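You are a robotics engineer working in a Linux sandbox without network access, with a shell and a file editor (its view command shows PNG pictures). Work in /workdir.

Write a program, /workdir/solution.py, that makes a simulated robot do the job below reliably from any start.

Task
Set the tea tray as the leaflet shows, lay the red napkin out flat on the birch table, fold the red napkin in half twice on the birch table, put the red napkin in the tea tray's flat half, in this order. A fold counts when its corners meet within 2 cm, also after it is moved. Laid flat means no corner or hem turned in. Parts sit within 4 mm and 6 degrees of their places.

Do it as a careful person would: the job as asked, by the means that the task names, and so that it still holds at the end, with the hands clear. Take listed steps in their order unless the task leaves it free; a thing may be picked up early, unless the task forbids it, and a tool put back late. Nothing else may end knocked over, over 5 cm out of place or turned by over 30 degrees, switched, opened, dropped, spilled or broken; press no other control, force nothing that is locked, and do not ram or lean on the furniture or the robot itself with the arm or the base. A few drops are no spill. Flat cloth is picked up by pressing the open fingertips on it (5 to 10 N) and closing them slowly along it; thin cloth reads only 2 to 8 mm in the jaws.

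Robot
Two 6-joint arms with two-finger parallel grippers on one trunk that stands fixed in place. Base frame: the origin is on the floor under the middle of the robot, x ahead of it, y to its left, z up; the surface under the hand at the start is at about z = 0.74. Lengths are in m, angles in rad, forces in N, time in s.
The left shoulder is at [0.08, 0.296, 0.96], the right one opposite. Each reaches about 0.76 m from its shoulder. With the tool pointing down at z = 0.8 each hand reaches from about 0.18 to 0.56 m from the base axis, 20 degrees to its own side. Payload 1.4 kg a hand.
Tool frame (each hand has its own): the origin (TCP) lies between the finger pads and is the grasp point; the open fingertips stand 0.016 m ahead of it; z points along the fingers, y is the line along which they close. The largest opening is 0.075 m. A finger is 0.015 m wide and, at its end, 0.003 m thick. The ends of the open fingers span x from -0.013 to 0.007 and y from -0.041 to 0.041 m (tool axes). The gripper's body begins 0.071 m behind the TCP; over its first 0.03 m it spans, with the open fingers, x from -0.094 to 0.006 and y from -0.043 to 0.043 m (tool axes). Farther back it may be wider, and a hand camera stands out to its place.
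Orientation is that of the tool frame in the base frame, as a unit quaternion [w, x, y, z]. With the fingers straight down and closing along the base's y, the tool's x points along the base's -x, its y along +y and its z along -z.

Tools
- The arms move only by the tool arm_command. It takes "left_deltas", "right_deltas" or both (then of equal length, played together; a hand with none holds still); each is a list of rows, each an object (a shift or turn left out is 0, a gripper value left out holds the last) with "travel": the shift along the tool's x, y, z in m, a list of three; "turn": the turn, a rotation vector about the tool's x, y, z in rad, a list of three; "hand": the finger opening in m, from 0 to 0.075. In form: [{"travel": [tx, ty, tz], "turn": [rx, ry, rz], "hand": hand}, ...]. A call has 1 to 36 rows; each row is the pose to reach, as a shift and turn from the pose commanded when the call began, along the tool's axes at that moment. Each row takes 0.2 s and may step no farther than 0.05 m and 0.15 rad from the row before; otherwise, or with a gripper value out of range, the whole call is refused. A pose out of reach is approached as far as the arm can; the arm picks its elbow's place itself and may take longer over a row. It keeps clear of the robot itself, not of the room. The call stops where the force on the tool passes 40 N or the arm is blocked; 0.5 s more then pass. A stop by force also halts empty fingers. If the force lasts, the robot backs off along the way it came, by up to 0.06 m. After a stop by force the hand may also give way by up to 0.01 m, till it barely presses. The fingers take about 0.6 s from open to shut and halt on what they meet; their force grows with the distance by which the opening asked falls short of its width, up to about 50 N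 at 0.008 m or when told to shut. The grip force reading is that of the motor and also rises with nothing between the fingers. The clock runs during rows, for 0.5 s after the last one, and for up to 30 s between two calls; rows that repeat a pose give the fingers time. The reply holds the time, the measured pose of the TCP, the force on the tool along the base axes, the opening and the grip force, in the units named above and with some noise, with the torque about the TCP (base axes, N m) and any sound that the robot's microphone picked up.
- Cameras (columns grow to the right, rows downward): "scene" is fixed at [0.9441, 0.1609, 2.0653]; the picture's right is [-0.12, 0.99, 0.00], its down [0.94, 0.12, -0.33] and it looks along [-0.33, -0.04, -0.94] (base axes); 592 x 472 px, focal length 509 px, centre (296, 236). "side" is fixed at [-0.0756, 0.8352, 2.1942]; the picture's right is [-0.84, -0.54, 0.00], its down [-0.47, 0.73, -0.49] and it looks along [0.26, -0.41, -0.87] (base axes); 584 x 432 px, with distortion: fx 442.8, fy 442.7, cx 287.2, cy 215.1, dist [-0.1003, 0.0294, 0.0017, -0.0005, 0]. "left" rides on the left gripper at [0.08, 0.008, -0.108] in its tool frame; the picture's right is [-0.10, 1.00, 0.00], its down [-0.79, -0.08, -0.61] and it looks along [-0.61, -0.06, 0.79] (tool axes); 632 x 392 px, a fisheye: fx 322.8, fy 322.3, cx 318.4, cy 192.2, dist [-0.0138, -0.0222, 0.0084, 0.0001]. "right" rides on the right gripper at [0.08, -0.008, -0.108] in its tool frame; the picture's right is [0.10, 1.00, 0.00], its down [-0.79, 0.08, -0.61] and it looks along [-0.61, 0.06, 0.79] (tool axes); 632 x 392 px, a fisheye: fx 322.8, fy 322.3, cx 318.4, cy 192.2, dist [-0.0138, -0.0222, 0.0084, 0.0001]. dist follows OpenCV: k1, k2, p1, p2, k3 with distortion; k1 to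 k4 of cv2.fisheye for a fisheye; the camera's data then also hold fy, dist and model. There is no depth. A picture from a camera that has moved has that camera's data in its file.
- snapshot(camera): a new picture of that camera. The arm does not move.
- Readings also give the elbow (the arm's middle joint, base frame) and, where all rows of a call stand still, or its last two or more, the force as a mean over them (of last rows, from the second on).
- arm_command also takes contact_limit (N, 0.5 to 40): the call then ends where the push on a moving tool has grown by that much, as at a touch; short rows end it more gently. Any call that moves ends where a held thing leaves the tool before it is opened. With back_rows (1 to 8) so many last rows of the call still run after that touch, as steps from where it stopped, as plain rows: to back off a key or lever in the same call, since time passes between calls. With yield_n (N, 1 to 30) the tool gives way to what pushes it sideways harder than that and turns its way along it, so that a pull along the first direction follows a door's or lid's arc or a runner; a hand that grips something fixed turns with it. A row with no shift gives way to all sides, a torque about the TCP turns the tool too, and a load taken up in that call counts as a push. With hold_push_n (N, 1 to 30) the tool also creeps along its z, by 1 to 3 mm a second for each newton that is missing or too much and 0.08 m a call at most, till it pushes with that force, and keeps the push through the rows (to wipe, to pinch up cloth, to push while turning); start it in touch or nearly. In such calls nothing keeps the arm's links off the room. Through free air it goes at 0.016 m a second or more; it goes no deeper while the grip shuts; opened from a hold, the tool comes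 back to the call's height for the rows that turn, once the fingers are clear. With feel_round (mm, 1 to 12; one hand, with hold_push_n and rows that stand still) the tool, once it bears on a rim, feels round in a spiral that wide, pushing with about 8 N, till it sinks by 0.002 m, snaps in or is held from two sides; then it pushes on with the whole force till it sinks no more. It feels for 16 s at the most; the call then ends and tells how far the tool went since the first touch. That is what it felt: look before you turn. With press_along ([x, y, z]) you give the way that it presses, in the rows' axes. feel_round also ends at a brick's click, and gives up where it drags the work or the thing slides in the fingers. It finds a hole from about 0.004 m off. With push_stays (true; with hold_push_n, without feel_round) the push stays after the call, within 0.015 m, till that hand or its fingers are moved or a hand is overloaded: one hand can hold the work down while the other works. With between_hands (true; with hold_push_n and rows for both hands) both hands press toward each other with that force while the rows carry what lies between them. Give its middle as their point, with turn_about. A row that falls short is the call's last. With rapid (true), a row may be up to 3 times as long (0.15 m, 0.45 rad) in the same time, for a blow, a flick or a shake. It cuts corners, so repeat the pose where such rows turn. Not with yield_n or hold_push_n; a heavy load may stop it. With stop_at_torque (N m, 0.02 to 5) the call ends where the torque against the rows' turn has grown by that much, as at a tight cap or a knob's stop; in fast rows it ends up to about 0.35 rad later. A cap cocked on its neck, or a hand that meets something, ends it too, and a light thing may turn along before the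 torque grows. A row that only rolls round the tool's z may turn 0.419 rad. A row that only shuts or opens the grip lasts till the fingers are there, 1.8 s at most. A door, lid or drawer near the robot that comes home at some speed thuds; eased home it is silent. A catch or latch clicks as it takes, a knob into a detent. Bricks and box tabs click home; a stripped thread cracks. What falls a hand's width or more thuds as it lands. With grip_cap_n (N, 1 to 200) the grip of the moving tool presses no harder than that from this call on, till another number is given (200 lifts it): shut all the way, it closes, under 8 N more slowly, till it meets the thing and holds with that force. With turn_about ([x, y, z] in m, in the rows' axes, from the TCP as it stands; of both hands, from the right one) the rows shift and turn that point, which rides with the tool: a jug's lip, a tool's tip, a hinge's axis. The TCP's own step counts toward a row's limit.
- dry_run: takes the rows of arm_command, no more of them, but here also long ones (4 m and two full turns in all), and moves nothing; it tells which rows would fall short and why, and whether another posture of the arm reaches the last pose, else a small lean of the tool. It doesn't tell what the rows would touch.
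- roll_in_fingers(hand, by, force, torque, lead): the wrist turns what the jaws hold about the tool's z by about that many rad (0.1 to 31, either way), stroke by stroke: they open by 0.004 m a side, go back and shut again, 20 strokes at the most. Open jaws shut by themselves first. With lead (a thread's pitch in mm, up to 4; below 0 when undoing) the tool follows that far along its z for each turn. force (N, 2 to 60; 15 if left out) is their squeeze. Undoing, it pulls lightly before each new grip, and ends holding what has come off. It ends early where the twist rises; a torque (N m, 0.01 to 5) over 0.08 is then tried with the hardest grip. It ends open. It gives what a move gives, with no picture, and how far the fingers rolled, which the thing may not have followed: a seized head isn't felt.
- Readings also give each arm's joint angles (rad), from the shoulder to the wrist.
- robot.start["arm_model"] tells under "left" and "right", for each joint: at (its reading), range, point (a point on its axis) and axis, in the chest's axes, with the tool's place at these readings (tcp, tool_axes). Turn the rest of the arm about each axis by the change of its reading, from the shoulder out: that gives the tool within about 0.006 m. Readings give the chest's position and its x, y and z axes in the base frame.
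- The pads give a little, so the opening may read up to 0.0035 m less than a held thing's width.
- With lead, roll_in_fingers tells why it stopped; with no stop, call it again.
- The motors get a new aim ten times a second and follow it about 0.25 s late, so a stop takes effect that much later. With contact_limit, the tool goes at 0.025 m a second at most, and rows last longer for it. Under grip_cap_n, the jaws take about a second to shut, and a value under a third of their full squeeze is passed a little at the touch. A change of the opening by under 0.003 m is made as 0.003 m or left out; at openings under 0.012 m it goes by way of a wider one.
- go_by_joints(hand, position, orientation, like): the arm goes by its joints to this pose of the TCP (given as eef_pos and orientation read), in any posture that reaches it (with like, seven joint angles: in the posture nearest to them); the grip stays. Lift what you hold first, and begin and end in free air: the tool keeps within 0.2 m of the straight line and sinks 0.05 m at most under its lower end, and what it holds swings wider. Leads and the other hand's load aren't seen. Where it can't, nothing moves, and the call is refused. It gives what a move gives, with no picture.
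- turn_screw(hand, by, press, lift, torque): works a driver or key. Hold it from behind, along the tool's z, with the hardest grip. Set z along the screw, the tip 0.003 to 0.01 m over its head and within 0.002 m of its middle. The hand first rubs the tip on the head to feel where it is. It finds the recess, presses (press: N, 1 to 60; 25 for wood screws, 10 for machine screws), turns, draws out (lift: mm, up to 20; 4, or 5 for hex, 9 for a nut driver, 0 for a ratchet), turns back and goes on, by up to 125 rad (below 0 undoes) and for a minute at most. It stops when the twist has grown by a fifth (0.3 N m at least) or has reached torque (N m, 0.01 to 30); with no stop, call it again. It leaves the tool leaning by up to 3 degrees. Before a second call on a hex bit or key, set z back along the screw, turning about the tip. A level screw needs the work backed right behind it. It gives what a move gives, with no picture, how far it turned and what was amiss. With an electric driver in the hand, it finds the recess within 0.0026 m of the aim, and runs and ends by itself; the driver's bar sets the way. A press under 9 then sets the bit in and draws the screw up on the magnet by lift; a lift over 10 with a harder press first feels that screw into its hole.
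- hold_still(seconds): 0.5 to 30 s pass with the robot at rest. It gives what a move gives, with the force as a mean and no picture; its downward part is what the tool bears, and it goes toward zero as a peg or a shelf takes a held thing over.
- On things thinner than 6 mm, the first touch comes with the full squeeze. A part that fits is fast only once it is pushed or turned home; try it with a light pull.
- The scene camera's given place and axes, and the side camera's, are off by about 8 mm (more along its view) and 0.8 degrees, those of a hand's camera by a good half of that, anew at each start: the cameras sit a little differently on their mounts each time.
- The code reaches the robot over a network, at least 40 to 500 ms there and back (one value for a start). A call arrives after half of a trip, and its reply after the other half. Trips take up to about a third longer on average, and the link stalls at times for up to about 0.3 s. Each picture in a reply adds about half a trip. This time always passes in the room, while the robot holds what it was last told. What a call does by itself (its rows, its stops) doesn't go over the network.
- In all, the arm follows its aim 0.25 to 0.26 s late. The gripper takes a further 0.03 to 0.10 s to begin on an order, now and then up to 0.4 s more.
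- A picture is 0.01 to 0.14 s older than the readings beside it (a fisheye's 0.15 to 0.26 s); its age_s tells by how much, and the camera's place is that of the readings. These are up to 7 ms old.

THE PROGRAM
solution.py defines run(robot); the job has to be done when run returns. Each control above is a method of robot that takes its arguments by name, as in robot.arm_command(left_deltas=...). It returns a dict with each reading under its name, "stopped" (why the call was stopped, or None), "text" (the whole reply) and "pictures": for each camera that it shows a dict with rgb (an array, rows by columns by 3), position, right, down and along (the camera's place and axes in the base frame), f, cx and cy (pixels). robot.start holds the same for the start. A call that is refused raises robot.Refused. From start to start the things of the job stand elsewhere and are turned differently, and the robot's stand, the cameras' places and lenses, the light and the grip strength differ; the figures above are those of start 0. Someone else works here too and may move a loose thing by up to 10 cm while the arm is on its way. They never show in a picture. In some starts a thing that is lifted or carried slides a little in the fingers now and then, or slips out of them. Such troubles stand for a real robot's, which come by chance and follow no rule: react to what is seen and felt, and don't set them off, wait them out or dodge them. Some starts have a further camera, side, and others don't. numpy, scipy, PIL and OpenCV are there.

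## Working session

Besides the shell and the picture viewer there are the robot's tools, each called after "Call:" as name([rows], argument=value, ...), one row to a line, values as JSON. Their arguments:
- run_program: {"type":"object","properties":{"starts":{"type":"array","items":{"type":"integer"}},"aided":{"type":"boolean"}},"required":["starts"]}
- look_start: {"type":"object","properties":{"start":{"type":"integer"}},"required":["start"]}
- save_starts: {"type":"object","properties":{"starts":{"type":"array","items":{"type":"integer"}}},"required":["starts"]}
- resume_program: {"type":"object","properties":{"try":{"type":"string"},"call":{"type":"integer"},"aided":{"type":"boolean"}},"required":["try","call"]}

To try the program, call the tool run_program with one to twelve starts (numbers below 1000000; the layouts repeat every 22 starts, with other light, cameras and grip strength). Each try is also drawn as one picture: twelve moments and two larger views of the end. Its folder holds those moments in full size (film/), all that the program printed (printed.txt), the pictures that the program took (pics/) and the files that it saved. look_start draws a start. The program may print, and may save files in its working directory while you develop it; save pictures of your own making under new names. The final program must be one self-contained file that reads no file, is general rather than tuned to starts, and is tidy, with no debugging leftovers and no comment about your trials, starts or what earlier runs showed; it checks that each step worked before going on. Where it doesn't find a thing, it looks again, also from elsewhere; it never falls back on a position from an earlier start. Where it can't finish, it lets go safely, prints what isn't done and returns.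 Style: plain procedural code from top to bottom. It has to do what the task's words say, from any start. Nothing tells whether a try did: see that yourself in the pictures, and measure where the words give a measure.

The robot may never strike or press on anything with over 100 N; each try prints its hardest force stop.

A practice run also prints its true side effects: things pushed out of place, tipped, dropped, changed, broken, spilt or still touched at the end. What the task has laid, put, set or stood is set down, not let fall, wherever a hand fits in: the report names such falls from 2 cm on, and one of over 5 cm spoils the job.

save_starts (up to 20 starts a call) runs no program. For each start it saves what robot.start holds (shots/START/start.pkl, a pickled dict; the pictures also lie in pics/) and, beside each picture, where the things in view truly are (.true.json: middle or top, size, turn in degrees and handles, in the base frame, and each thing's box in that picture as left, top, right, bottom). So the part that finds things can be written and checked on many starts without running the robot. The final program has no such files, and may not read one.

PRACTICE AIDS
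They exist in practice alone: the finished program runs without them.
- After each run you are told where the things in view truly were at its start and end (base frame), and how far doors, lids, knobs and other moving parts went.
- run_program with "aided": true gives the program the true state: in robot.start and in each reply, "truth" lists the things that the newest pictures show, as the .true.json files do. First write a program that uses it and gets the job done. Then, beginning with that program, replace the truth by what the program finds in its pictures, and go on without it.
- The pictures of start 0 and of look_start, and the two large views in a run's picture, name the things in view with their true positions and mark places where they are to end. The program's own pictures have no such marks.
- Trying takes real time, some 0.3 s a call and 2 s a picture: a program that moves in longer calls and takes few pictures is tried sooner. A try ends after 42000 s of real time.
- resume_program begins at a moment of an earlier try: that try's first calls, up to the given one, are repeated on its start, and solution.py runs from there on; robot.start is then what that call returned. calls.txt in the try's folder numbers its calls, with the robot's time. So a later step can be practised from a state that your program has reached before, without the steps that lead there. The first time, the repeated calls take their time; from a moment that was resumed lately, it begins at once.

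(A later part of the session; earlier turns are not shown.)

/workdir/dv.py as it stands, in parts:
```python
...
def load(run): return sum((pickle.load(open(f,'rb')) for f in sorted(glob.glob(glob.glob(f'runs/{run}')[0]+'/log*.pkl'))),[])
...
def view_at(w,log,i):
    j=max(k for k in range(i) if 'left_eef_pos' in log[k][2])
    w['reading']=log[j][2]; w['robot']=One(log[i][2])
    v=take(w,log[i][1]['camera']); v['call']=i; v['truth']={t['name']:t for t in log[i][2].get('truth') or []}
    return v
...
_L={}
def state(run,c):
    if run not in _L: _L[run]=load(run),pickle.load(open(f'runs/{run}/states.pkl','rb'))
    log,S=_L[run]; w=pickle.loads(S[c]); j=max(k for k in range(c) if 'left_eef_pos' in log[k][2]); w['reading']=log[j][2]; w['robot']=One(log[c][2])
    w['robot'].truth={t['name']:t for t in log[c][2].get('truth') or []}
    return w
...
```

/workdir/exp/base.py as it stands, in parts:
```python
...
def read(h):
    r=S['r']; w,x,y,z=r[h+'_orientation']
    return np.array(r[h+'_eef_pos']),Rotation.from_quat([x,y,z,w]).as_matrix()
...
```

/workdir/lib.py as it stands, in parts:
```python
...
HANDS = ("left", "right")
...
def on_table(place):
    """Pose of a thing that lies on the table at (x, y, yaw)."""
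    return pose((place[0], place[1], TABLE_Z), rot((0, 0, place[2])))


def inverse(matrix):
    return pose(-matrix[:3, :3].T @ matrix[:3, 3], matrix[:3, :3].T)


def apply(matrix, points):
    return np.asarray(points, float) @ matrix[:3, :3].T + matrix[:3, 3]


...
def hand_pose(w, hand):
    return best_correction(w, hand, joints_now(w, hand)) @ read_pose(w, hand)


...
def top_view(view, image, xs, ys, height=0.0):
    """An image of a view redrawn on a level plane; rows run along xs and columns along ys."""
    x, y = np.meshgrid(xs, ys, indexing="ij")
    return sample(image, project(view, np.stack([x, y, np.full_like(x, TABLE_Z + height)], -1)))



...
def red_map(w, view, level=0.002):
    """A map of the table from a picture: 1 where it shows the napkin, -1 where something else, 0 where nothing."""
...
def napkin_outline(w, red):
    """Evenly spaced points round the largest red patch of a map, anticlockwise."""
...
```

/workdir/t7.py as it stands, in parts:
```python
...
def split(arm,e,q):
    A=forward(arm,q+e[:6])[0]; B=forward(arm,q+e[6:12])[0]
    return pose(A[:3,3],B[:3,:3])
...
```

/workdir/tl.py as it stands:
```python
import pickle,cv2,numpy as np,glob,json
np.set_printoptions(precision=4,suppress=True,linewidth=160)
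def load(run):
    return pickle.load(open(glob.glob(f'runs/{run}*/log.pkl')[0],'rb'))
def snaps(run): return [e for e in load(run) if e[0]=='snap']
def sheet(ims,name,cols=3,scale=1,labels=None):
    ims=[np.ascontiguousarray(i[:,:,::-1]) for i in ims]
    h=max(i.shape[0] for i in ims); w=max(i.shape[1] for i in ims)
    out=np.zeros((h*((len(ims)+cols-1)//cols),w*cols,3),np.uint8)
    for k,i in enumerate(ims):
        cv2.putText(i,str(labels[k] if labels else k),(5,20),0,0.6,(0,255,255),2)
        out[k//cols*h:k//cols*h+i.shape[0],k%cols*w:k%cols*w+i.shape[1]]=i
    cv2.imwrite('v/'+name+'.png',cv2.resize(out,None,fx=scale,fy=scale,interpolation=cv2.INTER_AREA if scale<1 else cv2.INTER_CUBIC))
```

```bash
cd /workdir && cat t94.py t127.py t114.py src_dev.py
```

```text
# t94.py RUN,.. cols scale tags: close top views at every shot of a tag (fold2: only when quartered)
from dv import *
import sys,dv
ims=[];L=[]
for d in sum([sorted(glob.glob(f'runs/{r}*')) for r in sys.argv[1].split(',')],[]):
    run=d[5:]; log=load(run); S=[(int(l.split()[1]),l.split()[2],float(l.split()[6])) for l in open(d+'/dbg.txt') if l.startswith('SHOT') and 'sides' in l]
    for c,tag,op in S:
        if tag not in sys.argv[4].split(',') or (tag=='fold2' and op>.42): continue
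        w=state(run,c); v=view_at(w,log,c); T=v['truth']; tb=w['places']['table']
        if v['name'] in HANDS: continue
        p=apply(on_table(tb)@inverse(on_table(np.r_[T['birch table']['top'][:2],0])),T['red napkin']['own_corners'])
        m=napkin_outline(w,red_map(w,v)).mean(0); res=.001; xs=m[0]+np.arange(.125,-.125,-res); ys=m[1]+np.arange(.125,-.125,-res)
        im=np.clip(top_view(v,v['rgb'],xs,ys,.004),0,255); im=np.uint8(255*(im/255)**.8).copy()
        for i,q in enumerate(p): cv2.circle(im,(int((ys[0]-q[1])/res),int((xs[0]-q[0])/res)),2,[(0,0,255),(255,255,0),(0,255,255),(0,255,0)][i],-1)
        ims.append(im); L.append(f'{run[9:]} {tag} {cdist(p,p).max()*1000:.0f}')
    dv._L.clear()
sheet(ims,'a',int(sys.argv[2]),float(sys.argv[3]),L)
# t127.py RUNS tags scale: per run a row: hand pictures at the tags (first occurrence), + top view at fold1
from dv import *
import sys,dv
ims=[];L=[];tags=sys.argv[2].split(',')
for d in sum([sorted(glob.glob(f'runs/{r}*')) for r in sys.argv[1].split(',')],[]):
    run=d[5:]; log=load(run); S=[(int(l.split()[1]),l.split()[2]) for l in open(d+'/dbg.txt') if l.startswith('SHOT')]
    if not any(t=='fold1' for c,t in S): continue
    e=[c for c,t in S if t=='fold1'][0]
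    for tag in tags:
        c=[c for c,t in S if t==tag and c<e][-1]
        for k in (0,1):
            im=list(log[c+k][2]['pictures'].values())[0]['rgb'][0:300,116:516].astype(np.float32); ims.append(np.uint8(np.clip(255*(im/np.percentile(im,99.5))**1.2,0,255))); L.append(f'{run[:3]} {run[9:]} {tag} {"lr"[k]}')
    w=state(run,e); v=view_at(w,log,e); T=v['truth']; tb=w['places']['table']
    p=apply(on_table(tb)@inverse(on_table(np.r_[T['birch table']['top'][:2],0])),T['red napkin']['own_corners'])
    m=napkin_outline(w,red_map(w,v)).mean(0); res=.001; xs=m[0]+np.arange(.2,-.2,-res)[:400]; ys=m[1]+np.arange(.15,-.15,-res)[:300]
    im=np.clip(top_view(v,v['rgb'],xs,ys,.004),0,255); im=np.uint8(255*(im/255)**1.5).copy()
    for i,q in enumerate(p): cv2.circle(im,(int((ys[0]-q[1])/res),int((xs[0]-q[0])/res)),3,[(0,0,255),(255,255,0),(0,255,255),(0,255,0)][i],-1)
    ims.append(np.rot90(im).copy()); L.append('')
    dv._L.clear()
sheet(ims,'a',2*len(tags)+1,float(sys.argv[3]),L)
# t114.py RUN_startK calls cols scale [crop x0,y0,x1,y1]: pictures of calls
from dv import *
import sys
log=load(sys.argv[1]); ims=[];L=[]
x0,y0,x1,y1=map(int,sys.argv[5].split(',')) if len(sys.argv)>5 else (0,0,999,999)
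for c in map(int,sys.argv[2].split(',')):
    im=list(log[c][2]['pictures'].values())[0]['rgb'][y0:y1,x0:x1].astype(np.float32); ims.append(cv2.resize(np.uint8(np.clip(255*(im/np.percentile(im,99.5))**.8,0,255)),None,fx=float(sys.argv[4]),fy=float(sys.argv[4]),interpolation=cv2.INTER_CUBIC)); L.append(c)
sheet(ims,'a',int(sys.argv[3]),1,L)

# ---- dev wrapper
import pickle, sys, os, traceback, time
np.set_printoptions(precision=4,suppress=True,linewidth=170)
class Logged:
    def __init__(s,robot): s.r=robot; s.start=robot.start; s.Refused=robot.Refused; s.log=[('start',{},dict(robot.start))]; s.truth={}; s.states={}; s.note(robot.start); s.t=0
    def note(s,r):
        for t in r.get('truth') or []: s.truth[t['name']]=t
        s.t=r.get('t',getattr(s,'t',0))
    def __getattr__(s,name):
        def call(**kw):
            r=getattr(s.r,name)(**kw); s.log.append((name,kw,r)); s.note(r)
            x=[l[:230] for l in r['text'].split('\n') if not l.startswith(('left_','right_','chest','t:','left joints allow','right joints allow','taken','stops so far','head pan'))]
            if x: print('  !!',len(s.log)-1,r.get('t'),x[0][:32]+' (contact)' if 'changed by as much as was asked' in x[0] else x)
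            return r
        return call
def checkpoint(w,tag):
    pickle.dump({k:v for k,v in w.items() if k!='robot'},open(f'w_{tag}.pkl','wb')); print('CHECKPOINT',tag,'call',len(w['robot'].log)-1,'t',w['robot'].t)
def remember(w):
    if hasattr(w['robot'],'states'): w['robot'].states[len(w['robot'].log)]=pickle.dumps({k:v for k,v in w.items() if k not in('robot','reading')})
def restore(robot,path):
    w=pickle.load(open(path,'rb')); w['robot']=robot; return w
def truth(w,name):
    t=getattr(w['robot'],'truth',{}).get(name)
    return t and ((t['centre'],t['tilt']) if name in PARTS else t)
def tcorners(w):
    T=w['robot'].truth; tb=T['birch table']['top']
    return apply(on_table(w['places']['table'])@inverse(on_table(np.r_[tb[:2],0])),T['red napkin']['own_corners'])
def shot(w,tag,cams=('scene',)):
    remember(w)
    for c in cams: take(w,c)
    t=w['robot'].truth.get('red napkin')
    if not t: print('SHOT',len(w['robot'].log)-len(cams),tag,'t',round(w['robot'].t)); return
    c=np.array(t['own_corners']); I=lambda x: np.round(np.array(x)*1000).astype(int).tolist()
    print('SHOT',len(w['robot'].log)-len(cams),tag,'t',round(w['robot'].t),'open',t['lies_open'],'top',I(t['top_z']-.74),'sides',I(np.linalg.norm(c-np.roll(c,-1,0),axis=1)),'diag',I(np.linalg.norm(c[:2]-c[2:],axis=1)),'z',I(c[:,2]-.74),'w',I([opening(w,'left')*10,opening(w,'right')*10]))
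def describe(routes):
    return {h[0]:[tuple(int(x) for x in np.round([(bearing(r[i][:2,1])-np.pi/2)/DEG,np.arccos(-r[i][2,2])/DEG])) for i in (0,-1)] for h,r in routes.items()}
def resumed(robot,path):
    w=restore(robot,path); w['reading']=robot.hold_still(seconds=.5); settle(w); return w
def run_number(): return int(os.getcwd().split('/')[-1].split('_')[0])
def start_number(): return int(os.getcwd().split('start')[-1].split('_')[0])
def gaps(w):
    if 'red napkin' not in w['robot'].truth: return ''
    c=tcorners(w); return ' '.join(f'{i}{j}:{int(np.linalg.norm(c[i]-c[j])*1000)}' for i in range(4) for j in range(i))
def tell(w,tag,o):
    c=four_corners(o); shot(w,tag,w['fixed'][:1]); print(tag.upper(),gaps(w),np.round(np.linalg.norm(sides_of(c),axis=1)*1000),round(np.abs(beyond(c,o)).max()*1000),round(area_of(o)/SIDE**2,3)); checkpoint(w,tag+'_%d'%(len(w['robot'].log)-1))
_run=run
def run(robot):
    out=sys.stdout; sys.stdout=open('dbg.txt','w',buffering=1); robot=Logged(robot)
    try: _run(robot)
    except Exception: traceback.print_exc(file=sys.stdout); print('CRASH',traceback.format_exc()[-300:],file=out)
    finally:
        part=np.cumsum([len(e[2].get('pictures') or {}) for e in robot.log])//40
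        for k in range(part[-1]+1): pickle.dump([e for e,p in zip(robot.log,part) if p==k],open(f'log{k:02d}.pkl','wb'))
        pickle.dump(robot.states,open('states.pkl','wb')); sys.stdout=out
```

```bash
cd /workdir && sed -n 526,556p runs/142_start415/dbg.txt | grep -v "press \|above\|CHECKP" | cut -c1-200; echo =====; sed -n 384,414p runs/142_start416/dbg.txt | grep -v "press \|above\|CHECKP" | cut -c1-200; echo; for d in runs/141_* runs/142_*; do echo -n "${d#runs/} "; grep -h "SHOT.* took\|^FOLD2" $d/dbg.txt | sed -E 's/SHOT [0-9]+ took.*sides \[([0-9]+).* w (.*)/s\1 w\2/; s/FOLD2 (.*) \[.*/F2 \1 |/' | tr '\n' ' ' | cut -c1-220; echo; done
```

```text
SHOT 1013 hang t 1606 open 0.16 top 192 sides [19, 310, 32, 310] diag [314, 307] z [55, 70, 45, 39] w [19, 17]
SHOT 1016 laid t 1611 open 0.51 top 19 sides [9, 308, 5, 312] diag [316, 304] z [1, 4, 3, 1] w [19, 17]
  let down [np.float64(0.04), np.float64(0.04)]
SHOT 1031 fold1 t 1636 open 0.53 top 6 sides [8, 309, 5, 312] diag [317, 304] z [1, 4, 3, 1] w [749, 749]
FOLD1 10:8 20:316 21:309 30:312 31:304 32:5 [155. 316. 153. 317.] 4 0.506
  fold 0.48 {'l': [(-58, 40), (-90, 41)], 'r': [(-238, 40), (90, 24)]}
  fresh red 0.0
  look 1035 [  0.     0.     0.62 120.  ] [-0.5  0.4  6.7 -4.   4.4 -6.2  0.   0.   0.   0.   0. ]
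  cloth shift left [ 2. -0.] 1.0
  look 1036 [  0.88 495.     0.56 119.  ] [-3.2  5.6  1.3  1.5 -6.  -1.4 -0.1  0.4  0.   0.1  0. ]
  cloth shift right [-0.  2.] 0.99
  !! 1043 1655.1 ['right hand out of reach, approached as far as the arm can: row 3 (row 3: joint 4, 6 at its end (1 is at the shoulder); short by 0.008 m and 0.0 rad)']
  pinch {'l': (0.0019, array([ 4.7, -5.5,  5.1]))}
SHOT 1057 ridge t 1673 open 0.37 top 78 sides [15, 265, 6, 277] diag [280, 263] z [1, 6, 1, 1] w [19, 451]
SHOT 1067 took t 1684 open 0.37 top 79 sides [14, 267, 10, 276] diag [281, 263] z [1, 6, 3, 1] w [19, 0]
SHOT 1071 ridge t 1690 open 0.35 top 83 sides [16, 248, 10, 257] diag [263, 242] z [1, 6, 2, 1] w [19, 451]
SHOT 1080 took t 1700 open 0.35 top 83 sides [16, 247, 10, 255] diag [262, 241] z [1, 6, 2, 1] w [19, 0]
SHOT 1084 ridge t 1706 open 0.34 top 86 sides [16, 232, 11, 240] diag [247, 225] z [1, 6, 1, 1] w [19, 446]
SHOT 1093 took t 1716 open 0.35 top 87 sides [17, 231, 11, 238] diag [247, 222] z [1, 5, 1, 1] w [19, 0]
SHOT 1095 hang t 1722 open 0.15 top 182 sides [24, 143, 68, 84] diag [147, 80] z [4, 23, 42, 16] w [19, 0]
SHOT 1098 laid t 1727 open 0.25 top 39 sides [36, 106, 41, 40] diag [80, 69] z [-1, 1, 9, -4] w [19, 0]
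  let down [np.float64(0.04), np.float64(0.04)]
SHOT 1111 fold2 t 1744 open 0.25 top 38 sides [36, 104, 39, 40] diag [78, 68] z [-1, 1, 9, -4] w [749, 749]
FOLD2 10:36 20:77 21:103 30:40 31:67 32:39 [159. 134. 139. 216.] 35 0.224
BAD second fold
=====
SHOT 655 hang t 1109 open 0.14 top 196 sides [309, 22, 315, 26] diag [323, 301] z [69, 50, 40, 47] w [19, 19]
SHOT 658 laid t 1115 open 0.5 top 20 sides [309, 10, 315, 6] diag [319, 306] z [1, 3, 1, 1] w [19, 21]
  let down [np.float64(0.04), np.float64(0.04)]
SHOT 672 fold1 t 1142 open 0.52 top 9 sides [309, 10, 315, 5] diag [319, 305] z [1, 3, 1, 1] w [747, 750]
FOLD1 10:308 20:318 21:10 30:5 31:305 32:315 [154. 314. 153. 314.] 4 0.501
  fold 0.38 {'l': [(-60, 44), (-90, 45)], 'r': [(-240, 35), (90, 20)]}
  fresh red 0.0
  look 677 [  0.     0.     0.66 136.  ] [-1.7 -1.6  3.2  2.9 -1.1 -6.5  0.   0.   0.   0.   0. ]
  cloth shift left [ 2. -0.] 1.0
  look 678 [  0.87 258.     0.61 126.  ] [ 0.4  0.5  1.5 -4.7 -5.6  4.3 -1.   0.3 -2.1  0.   0. ]
  cloth shift right [-0.  2.] 1.0
  !! 685 1170.3 ['right hand out of reach, approached as far as the arm can: row 5 (row 5: joint 4, 6 at its end (1 is at the shoulder); short by 0.008 m and 0.0 rad)']
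  pinch {'l': (0.0022, array([ 2. , -2.9,  1.9]))}
SHOT 699 ridge t 1192 open 0.42 top 80 sides [264, 10, 273, 4] diag [275, 262] z [1, 3, 1, 1] w [22, 450]
SHOT 708 took t 1206 open 0.37 top 81 sides [223, 20, 240, 3] diag [242, 221] z [1, 2, 1, 1] w [22, 89]
SHOT 712 ridge t 1213 open 0.38 top 82 sides [216, 20, 234, 3] diag [236, 214] z [1, 2, 1, 1] w [22, 449]
SHOT 721 took t 1225 open 0.35 top 83 sides [200, 20, 220, 2] diag [220, 200] z [2, 2, 1, 1] w [22, 92]
SHOT 725 ridge t 1231 open 0.36 top 86 sides [193, 19, 212, 2] diag [212, 193] z [2, 2, 1, 1] w [22, 451]
SHOT 734 took t 1248 open 0.33 top 87 sides [175, 20, 193, 2] diag [194, 174] z [1, 2, 1, 1] w [22, 83]
SHOT 736 hang t 1254 open 0.09 top 207 sides [40, 133, 19, 120] diag [117, 139] z [51, 71, -18, -15] w [22, 85]
SHOT 739 laid t 1260 open 0.27 top 68 sides [17, 131, 10, 122] diag [118, 134] z [1, 2, 1, 0] w [22, 85]
  let down [np.float64(0.04), np.float64(0.04)]
SHOT 752 fold2 t 1280 open 0.33 top 34 sides [16, 129, 11, 122] diag [117, 134] z [1, 2, 1, 1] w [750, 750]
FOLD2 10:16 20:116 21:129 30:122 31:133 32:10 [237. 302. 146. 154.] 65 0.314
BAD second fold

141_start396 s208 w[19, 89] s188 w[19, 65] s178 w[19, 61] F2 10:11 20:10 21:12 30:8 31:15 32:8 | 

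141_start397 
141_start398 s201 w[20, 32] F2 10:24 20:12 21:18 30:5 31:24 32:8 | 

141_start399 s206 w[20, 30] F2 10:10 20:12 21:19 30:6 31:14 32:7 | 

141_start400 s182 w[23, 27] F2 10:7 20:4 21:7 30:2 31:7 32:2 | 

141_start401 s196 w[23, 25] F2 10:8 20:3 21:5 30:2 31:7 32:1 | 

141_start402 s226 w[22, 34] F2 10:7 20:7 21:8 30:4 31:7 32:3 | 

141_start403 
141_start404 s226 w[22, 30] F2 10:9 20:6 21:7 30:2 31:9 32:4 | 

141_start405 s178 w[21, 29] F2 10:9 20:8 21:9 30:8 31:12 32:5 | 

141_start406 s215 w[23, 30] F2 10:8 20:10 21:3 30:4 31:8 32:11 | 

141_start407 
142_start408 s237 w[23, 26] F2 10:50 20:50 21:4 30:11 31:62 32:62 | s212 w[23, 40] F2 10:3 20:4 21:4 30:4 31:7 32:6 | 

142_start409 s210 w[21, 25] F2 10:15 20:14 21:18 30:8 31:18 32:8 | 

142_start410 s197 w[21, 27] F2 10:7 20:9 21:10 30:3 31:6 32:8 | 

142_start411 s226 w[20, 110] s177 w[20, 46] F2 10:27 20:11 21:23 30:7 31:26 32:4 | 

142_start412 s215 w[20, 31] F2 10:12 20:12 21:7 30:5 31:7 32:8 | 

142_start413 s195 w[20, 27] F2 10:5 20:3 21:2 30:3 31:3 32:2 | 

142_start414 s7 w[22, 28] F2 10:3 20:2 21:2 30:2 31:3 32:2 | 

142_start415 s301 w[19, 0] s295 w[19, 0] s284 w[19, 0] F2 10:20 20:32 21:52 30:50 31:69 32:21 | s14 w[19, 0] s16 w[19, 0] s17 w[19, 0] F2 10:36 20:77 21:103 30:40 31:67 32:39 | 

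142_start416 s223 w[22, 89] s200 w[22, 92] s175 w[22, 83] F2 10:16 20:116 21:129 30:122 31:133 32:10 | 

142_start417 s201 w[22, 33] F2 10:11 20:8 21:14 30:7 31:13 32:1 | 

142_start425 
142_start429 s192 w[19, 34] F2 10:15 20:12 21:7 30:4 31:11 32:7 | 
```

```bash
cd /workdir && cat > t140.py <<'E'
# t140.py RUN_startK[:n],... scale : fold-2 sequence per case (n-th fold 2): top view of half, ridge, took, hang l/r, top view after
from dv import *
import sys,dv
ims=[];L=[]
def hand(log,c):
    im=list(log[c][2]['pictures'].values())[0]['rgb'][0:330,96:536].astype(np.float32); return cv2.resize(np.uint8(np.clip(255*(im/np.percentile(im,99.5))**1.1,0,255)),(400,300))
def top(run,log,e):
    w=state(run,e); v=view_at(w,log,e); T=v['truth']; tb=w['places']['table']
    p=apply(on_table(tb)@inverse(on_table(np.r_[T['birch table']['top'][:2],0])),T['red napkin']['own_corners'])
    m=napkin_outline(w,red_map(w,v)).mean(0); res=.001; xs=m[0]+np.arange(.2,-.2,-res)[:400]; ys=m[1]+np.arange(.15,-.15,-res)[:300]
    im=np.clip(top_view(v,v['rgb'],xs,ys,.004),0,255); im=np.uint8(255*(im/255)**1.5).copy()
    for i,q in enumerate(p): cv2.circle(im,(int((ys[0]-q[1])/res),int((xs[0]-q[0])/res)),3,[(0,0,255),(255,255,0),(0,255,255),(0,255,0)][i],-1)
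    return np.rot90(im).copy()
for a in sys.argv[1].split(','):
    run,n=(a+':0').split(':')[:2]; log=load(run); S=[(int(l.split()[1]),l.split()[2]) for l in open(f'runs/{run}/dbg.txt') if l.startswith('SHOT')]
    b=[c for c,t in S if t=='fold2'][int(n)]; e=[c for c,t in S if t in('fold1','fold2') and c<b][-1]; S=[(c,t) for c,t in S if e<c<b]
    g=lambda tag,k=0:[c for c,t in S if t==tag][k]
    ims+=[top(run,log,e),hand(log,g('ridge')),hand(log,g('took')),hand(log,g('hang')+1),top(run,log,b)]; L+=[a,'ridge','took','hang r','']
    dv._L.clear()
sheet(ims,'a',5,float(sys.argv[2]),L)
E
python3 t140.py 142_start408,142_start415,142_start415:1,142_start416,142_start414 0.9
```

```text
(no output)
```

View /workdir/v/a.png

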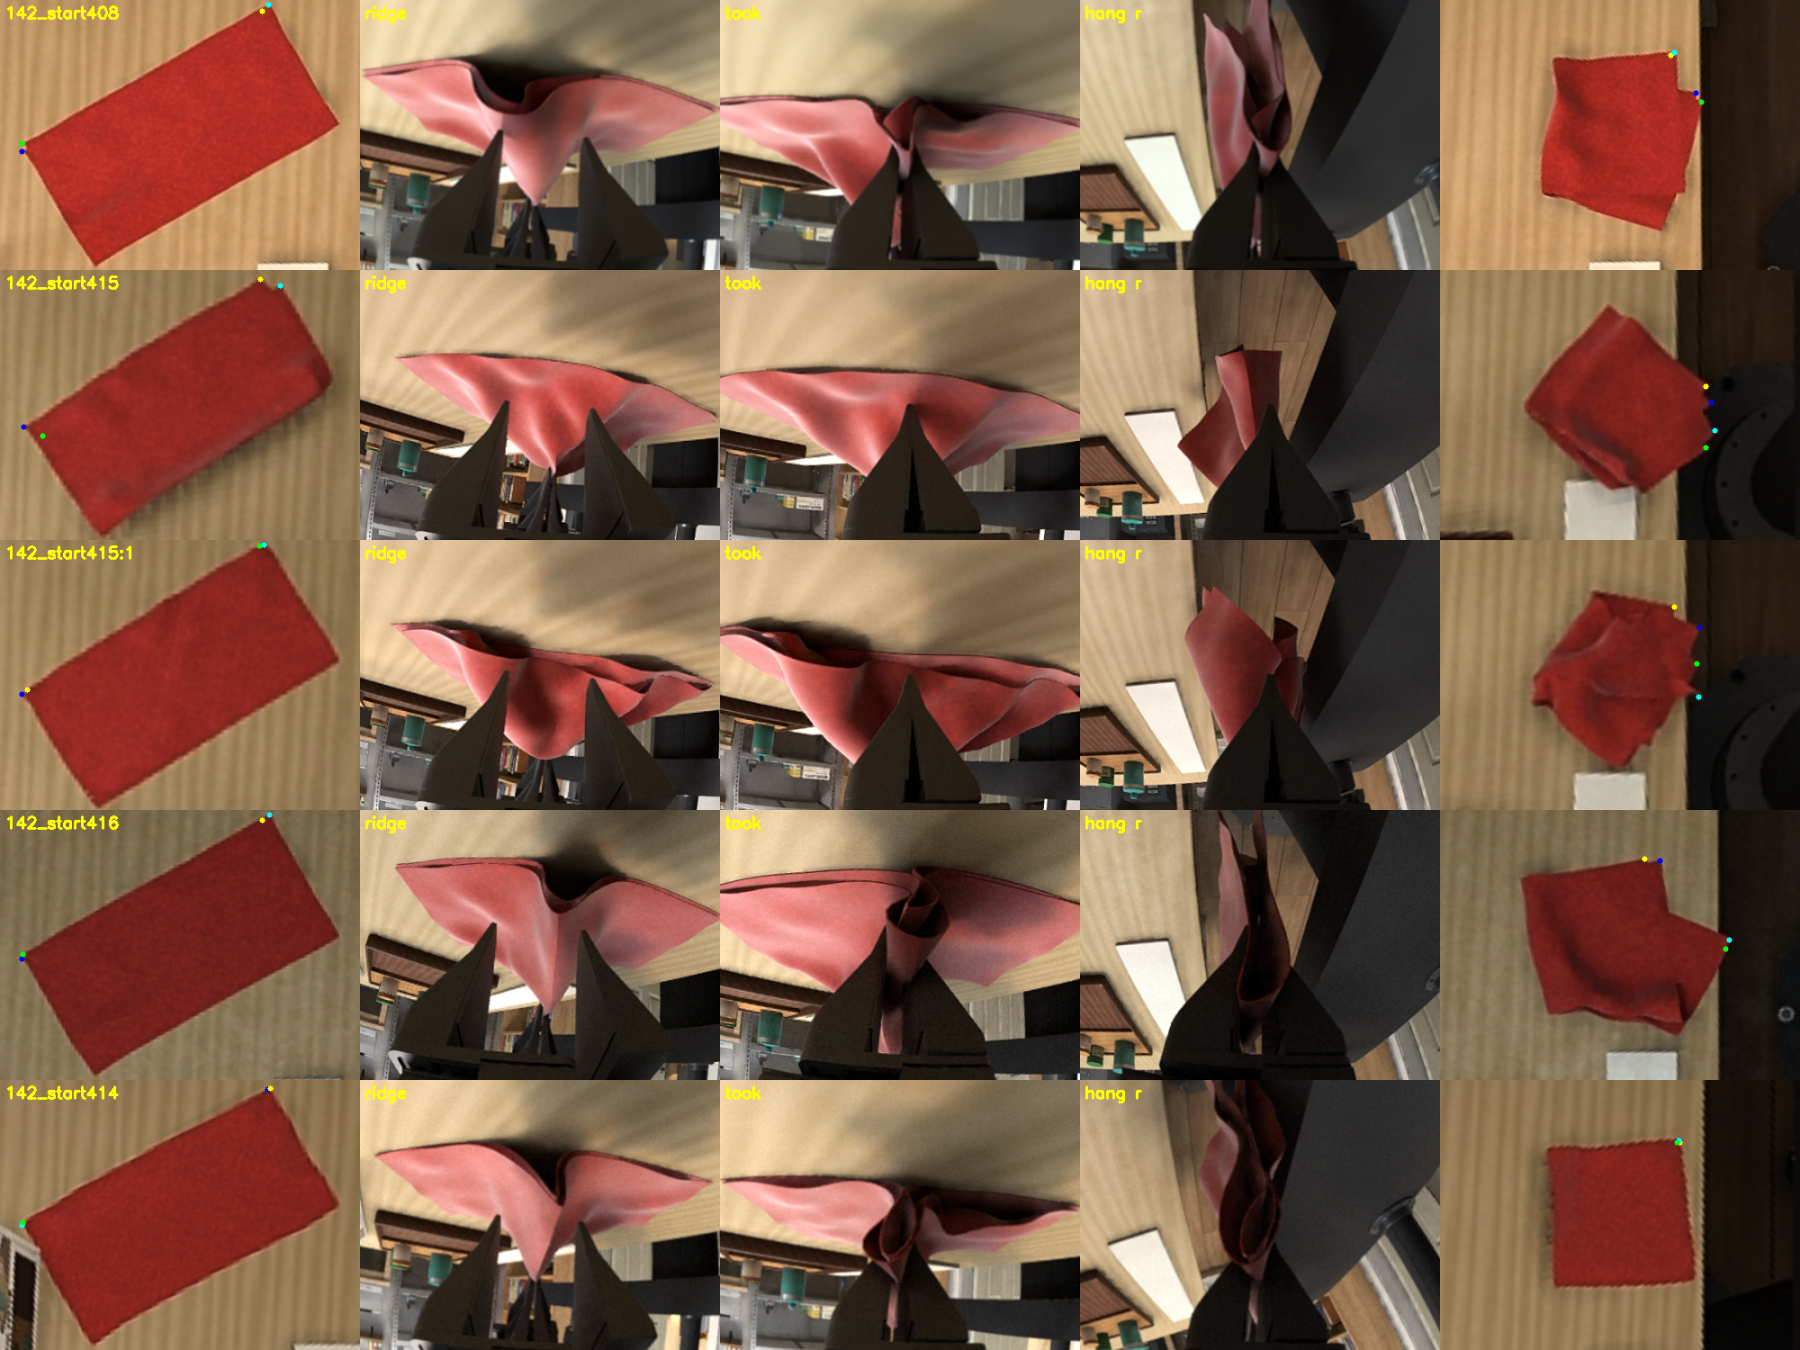

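```bash
cd /workdir && cat > t141.py <<'E'
# t141.py RUNS cols scale: first ridge + took picture of each fold 2, cached to ridges.pkl
from dv import *
import sys,dv,os,re
C=pickle.load(open('ridges.pkl','rb')) if os.path.exists('ridges.pkl') else {}
ims=[];L=[]
for d in sum([sorted(glob.glob(f'runs/{r}*')) for r in sys.argv[1].split(',')],[]):
    run=d[5:]
    if run not in C:
        C[run]=[]; lines=open(d+'/dbg.txt').read().split('\n'); cur=None
        if not any(' ridge ' in l for l in lines): continue
        log=None
        for l in lines:
            p=l.split()
            if l.startswith('SHOT') and p[2] in('ridge','took'):
                w=state(run,int(p[1])); log=dv._L[run][0]; v=view_at(w,log,int(p[1])); v={k:(np.uint8(np.clip(x,0,255)) if k=='rgb' else x) for k,x in v.items() if k=='rgb' or np.size(x)<100}
                cur=cur or dict(shots=[]); cur['shots'].append((p[2],int(p[1]),v,{h:hand_pose(w,h) for h in HANDS},l[l.rfind('w ['):]))
            if l.startswith('FOLD2') and cur:
                cur['gap']=max(map(int,re.findall(r':(\d+)',l))); C[run].append(cur); cur=None
        dv._L.clear()
    for c in C[run]:
        for tag,n,v,P,wd in c['shots'][:2]:
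            im=v['rgb'][20:290,136:496].astype(np.float32); ims.append(np.uint8(np.clip(255*(im/np.percentile(im,99.5))**1.0,0,255))); L.append(f'{run[9:]} gap {c["gap"]}' if tag=='ridge' else wd)
pickle.dump(C,open('ridges.pkl','wb'))
sheet(ims,'a',int(sys.argv[2]),float(sys.argv[3]),L)
E
time python3 t141.py 123,141,142 8 0.66
```

```text
real	0m10.585s
user	0m3.909s
sys	0m2.203s
```

View /workdir/v/a.png

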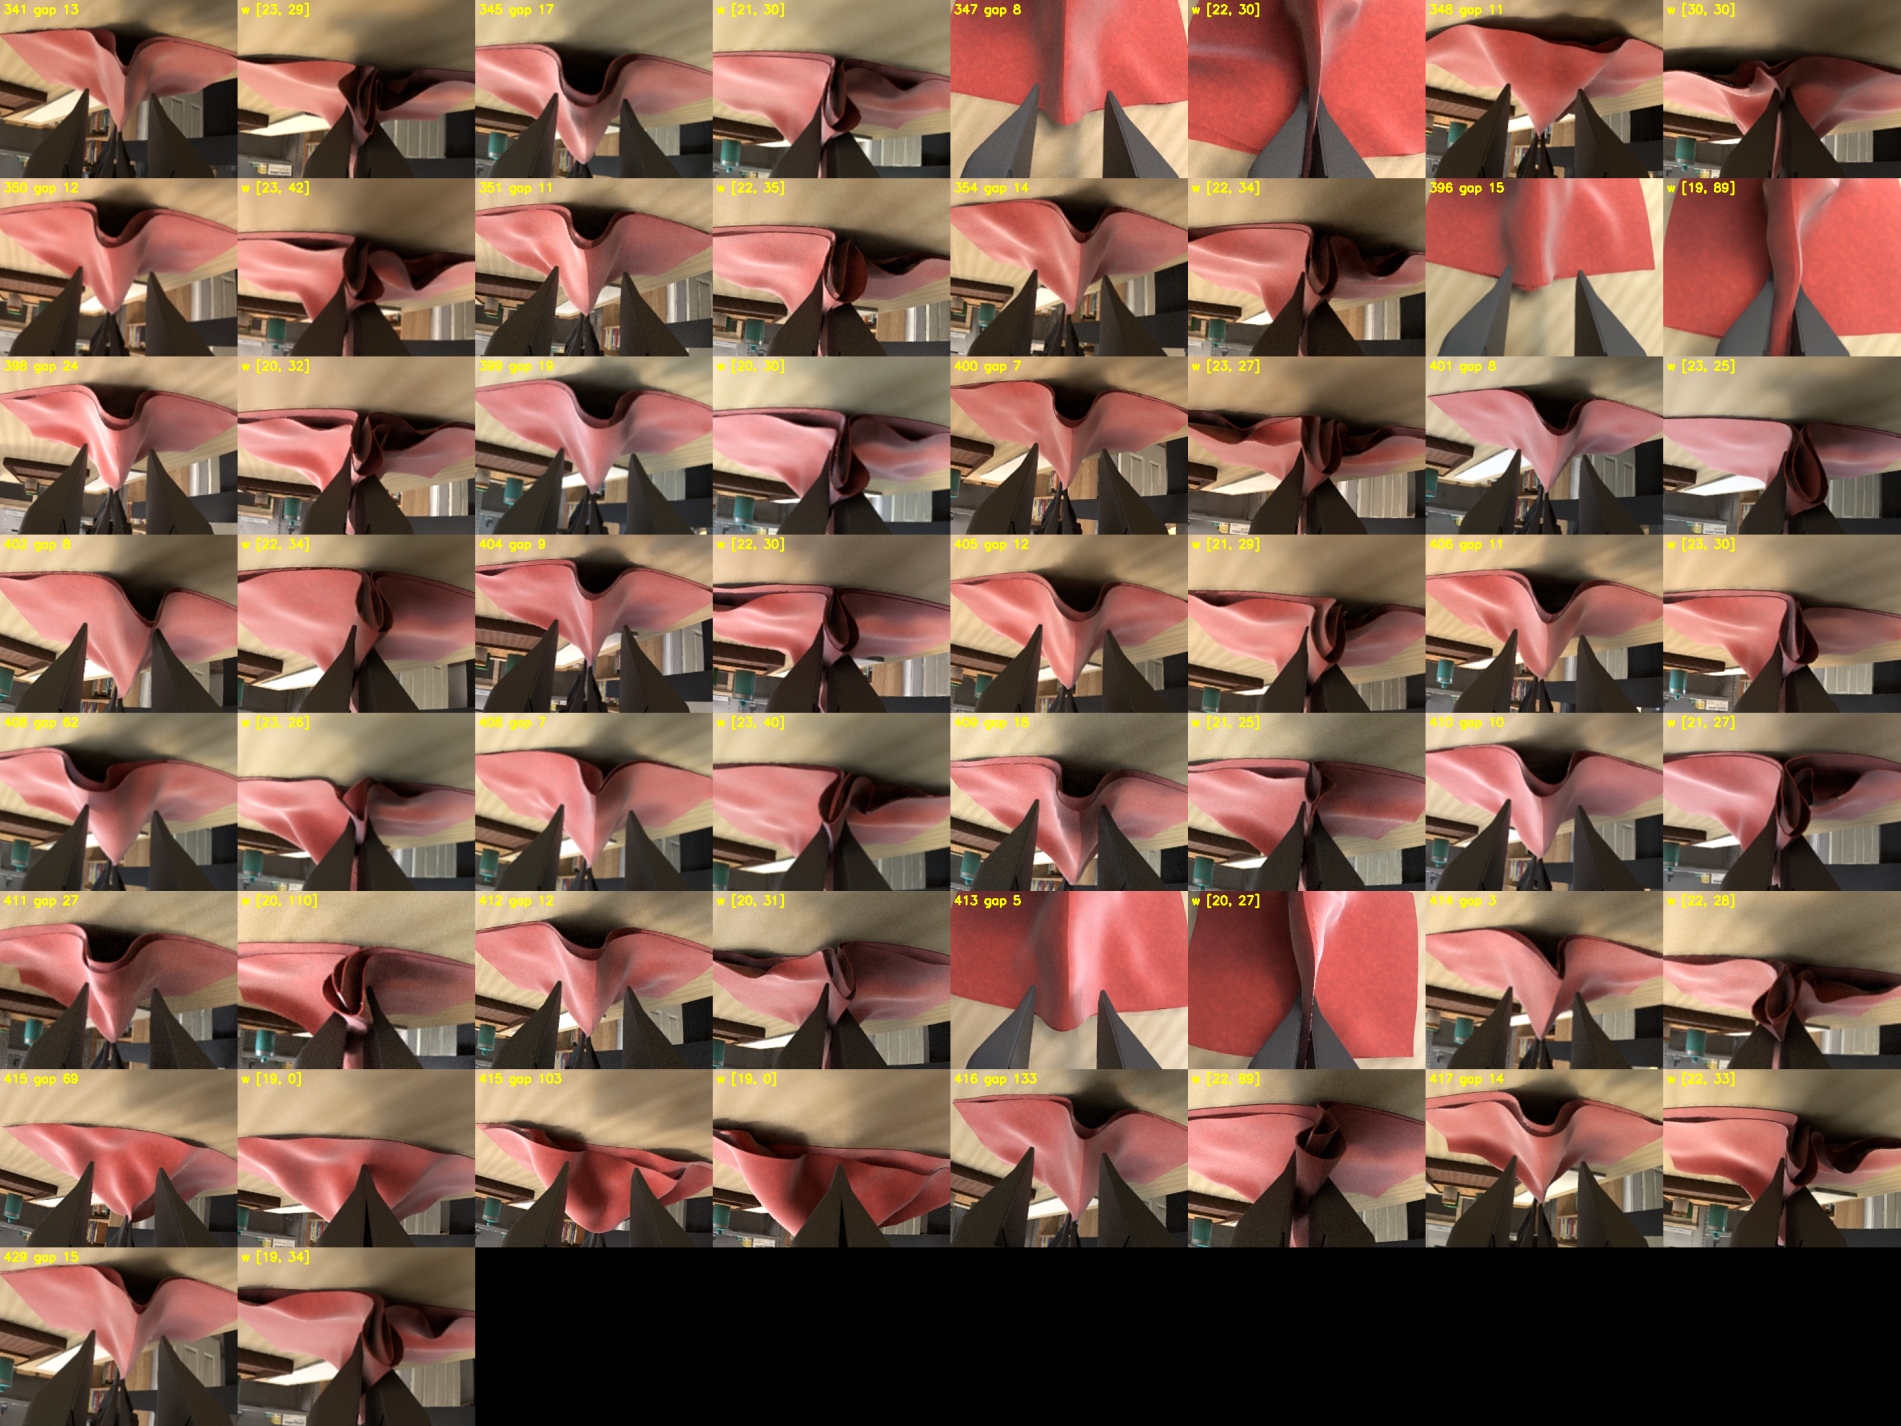

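```bash
cd /workdir && python3 t127.py 142_start409,142_start411,142_start414,142_start415,142_start417 hang,laid 0.9; grep -h -A0 "  fold [1-9]" runs/142_*/dbg.txt runs/141_*/dbg.txt | head -30; python3 t136.py 142 | cut -c1-200
```

```text
  fold 2.53 {'l': [(-88, 0), (-150, 36)], 'r': [(-268, 0), (48, 35)]}
--
  fold 2.52 {'l': [(-86, 0), (-150, 36)], 'r': [(-266, 0), (48, 35)]}
--
  fold 2.44 {'l': [(-84, 10), (-150, 36)], 'r': [(-264, 0), (30, 35)]}
--
  fold 3.17 {'l': [(-266, 20), (30, 36)], 'r': [(-266, 20), (30, 40)]}
--
  fold 2.19 {'l': [(-93, 0), (-150, 40)], 'r': [(87, 10), (48, 34)]}
--
  fold 2.86 {'l': [(-90, 10), (-150, 36)], 'r': [(-270, 0), (30, 35)]}
--
  fold 2.29 {'l': [(-73, 10), (-152, 40)], 'r': [(-253, 20), (30, 40)]}
--
  fold 1.58 {'l': [(-88, 0), (-150, 40)], 'r': [(-268, 10), (65, 31)]}
--
  fold 3.2 {'l': [(-268, 20), (30, 35)], 'r': [(-268, 10), (30, 36)]}
--
  fold 2.89 {'l': [(-81, 0), (-150, 35)], 'r': [(-261, 10), (30, 36)]}
--
  fold 2.28 {'l': [(-85, 0), (-150, 40)], 'r': [(-265, 10), (30, 36)]}
--
  fold 2.7 {'l': [(-268, 10), (15, 40)], 'r': [(-268, 10), (15, 36)]}
--
  fold 2.7 {'l': [(87, 20), (28, 39)], 'r': [(87, 10), (30, 36)]}
--
  fold 2.3 {'l': [(-92, 10), (-152, 40)], 'r': [(88, 20), (30, 40)]}
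--
  fold 2.29 {'l': [(84, 10), (9, 45)], 'r': [(-268, 20), (12, 36)]}
--
142 408 3021 F1 far  -8   4 near  -3  10 | fo  -3   3 , -4   6 ,  0   6 g7 | tr  -1   3 ,  0   6 ,  4   5 g7
142 409 3021 F1 far  -9   2 near  -6  13 | fo  -4  -7 ,  5 -15 ,  8   1 g19 | tr  -1  -4 , -1 -19 ,  5  -3 g21
142 410 3021 F1 far   0   4 near  -1   7 | fo   1  -3 , -1   0 ,  7   4 g10 | tr   4  -2 ,  0   2 ,  4   5 g8
142 411 3021 F1 far -19   9 near   2  14 | fo  -7  -2 ,  7 -25 ,  4  -2 g27 | tr   0   0 ,  4 -16 ,  1  -2 g17
142 412 3021 F1 far   0  -1 near  -4   6 | fo   3  -5 , -3   5 ,  4   7 g12 | tr   5  -3 , -1   0 ,  1   5 g9
142 413 3021 F1 far  -1   6 near   1  10 | fo   2  -1 ,  1  -1 ,  2  -0 g5 | tr   3  -0 ,  1  -6 ,  1  -1 g8
142 414 2310 F1 far   2  -2 near   1   3 | fo  -2  -2 , -1  -2 , -2   1 g3 | tr   1  -2 , -6  -2 , -5   4 g9
142 415 3021 F1 far  20  13 near  17  16 | fo  40   3 , 63 -25 ,-37   2 g104
142 416 3021 F1 far  -4   3 near  -1  10 | fo  98 -73 ,100 -89 , 10   4 g134
142 417 3021 F1 far -19   5 near  -0  14 | fo  -6  -4 ,  1 -13 , -0   1 g14 | tr   1  -3 , -2  -5 , -0   2 g7
142 429 3021 F1 far  -3   2 near   3   7 | fo   3  -4 , -7   4 , -4   6 g15 | tr   8  -2 , -4  -7 , -6   1 g15
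mean  -6   3  -1   9  -1  -3  -0  -5   2   3   2  -1  -1  -5   1   2
std    8   3   3   4   4   3   4  10   4   3   3   2   3   8   4   3
```

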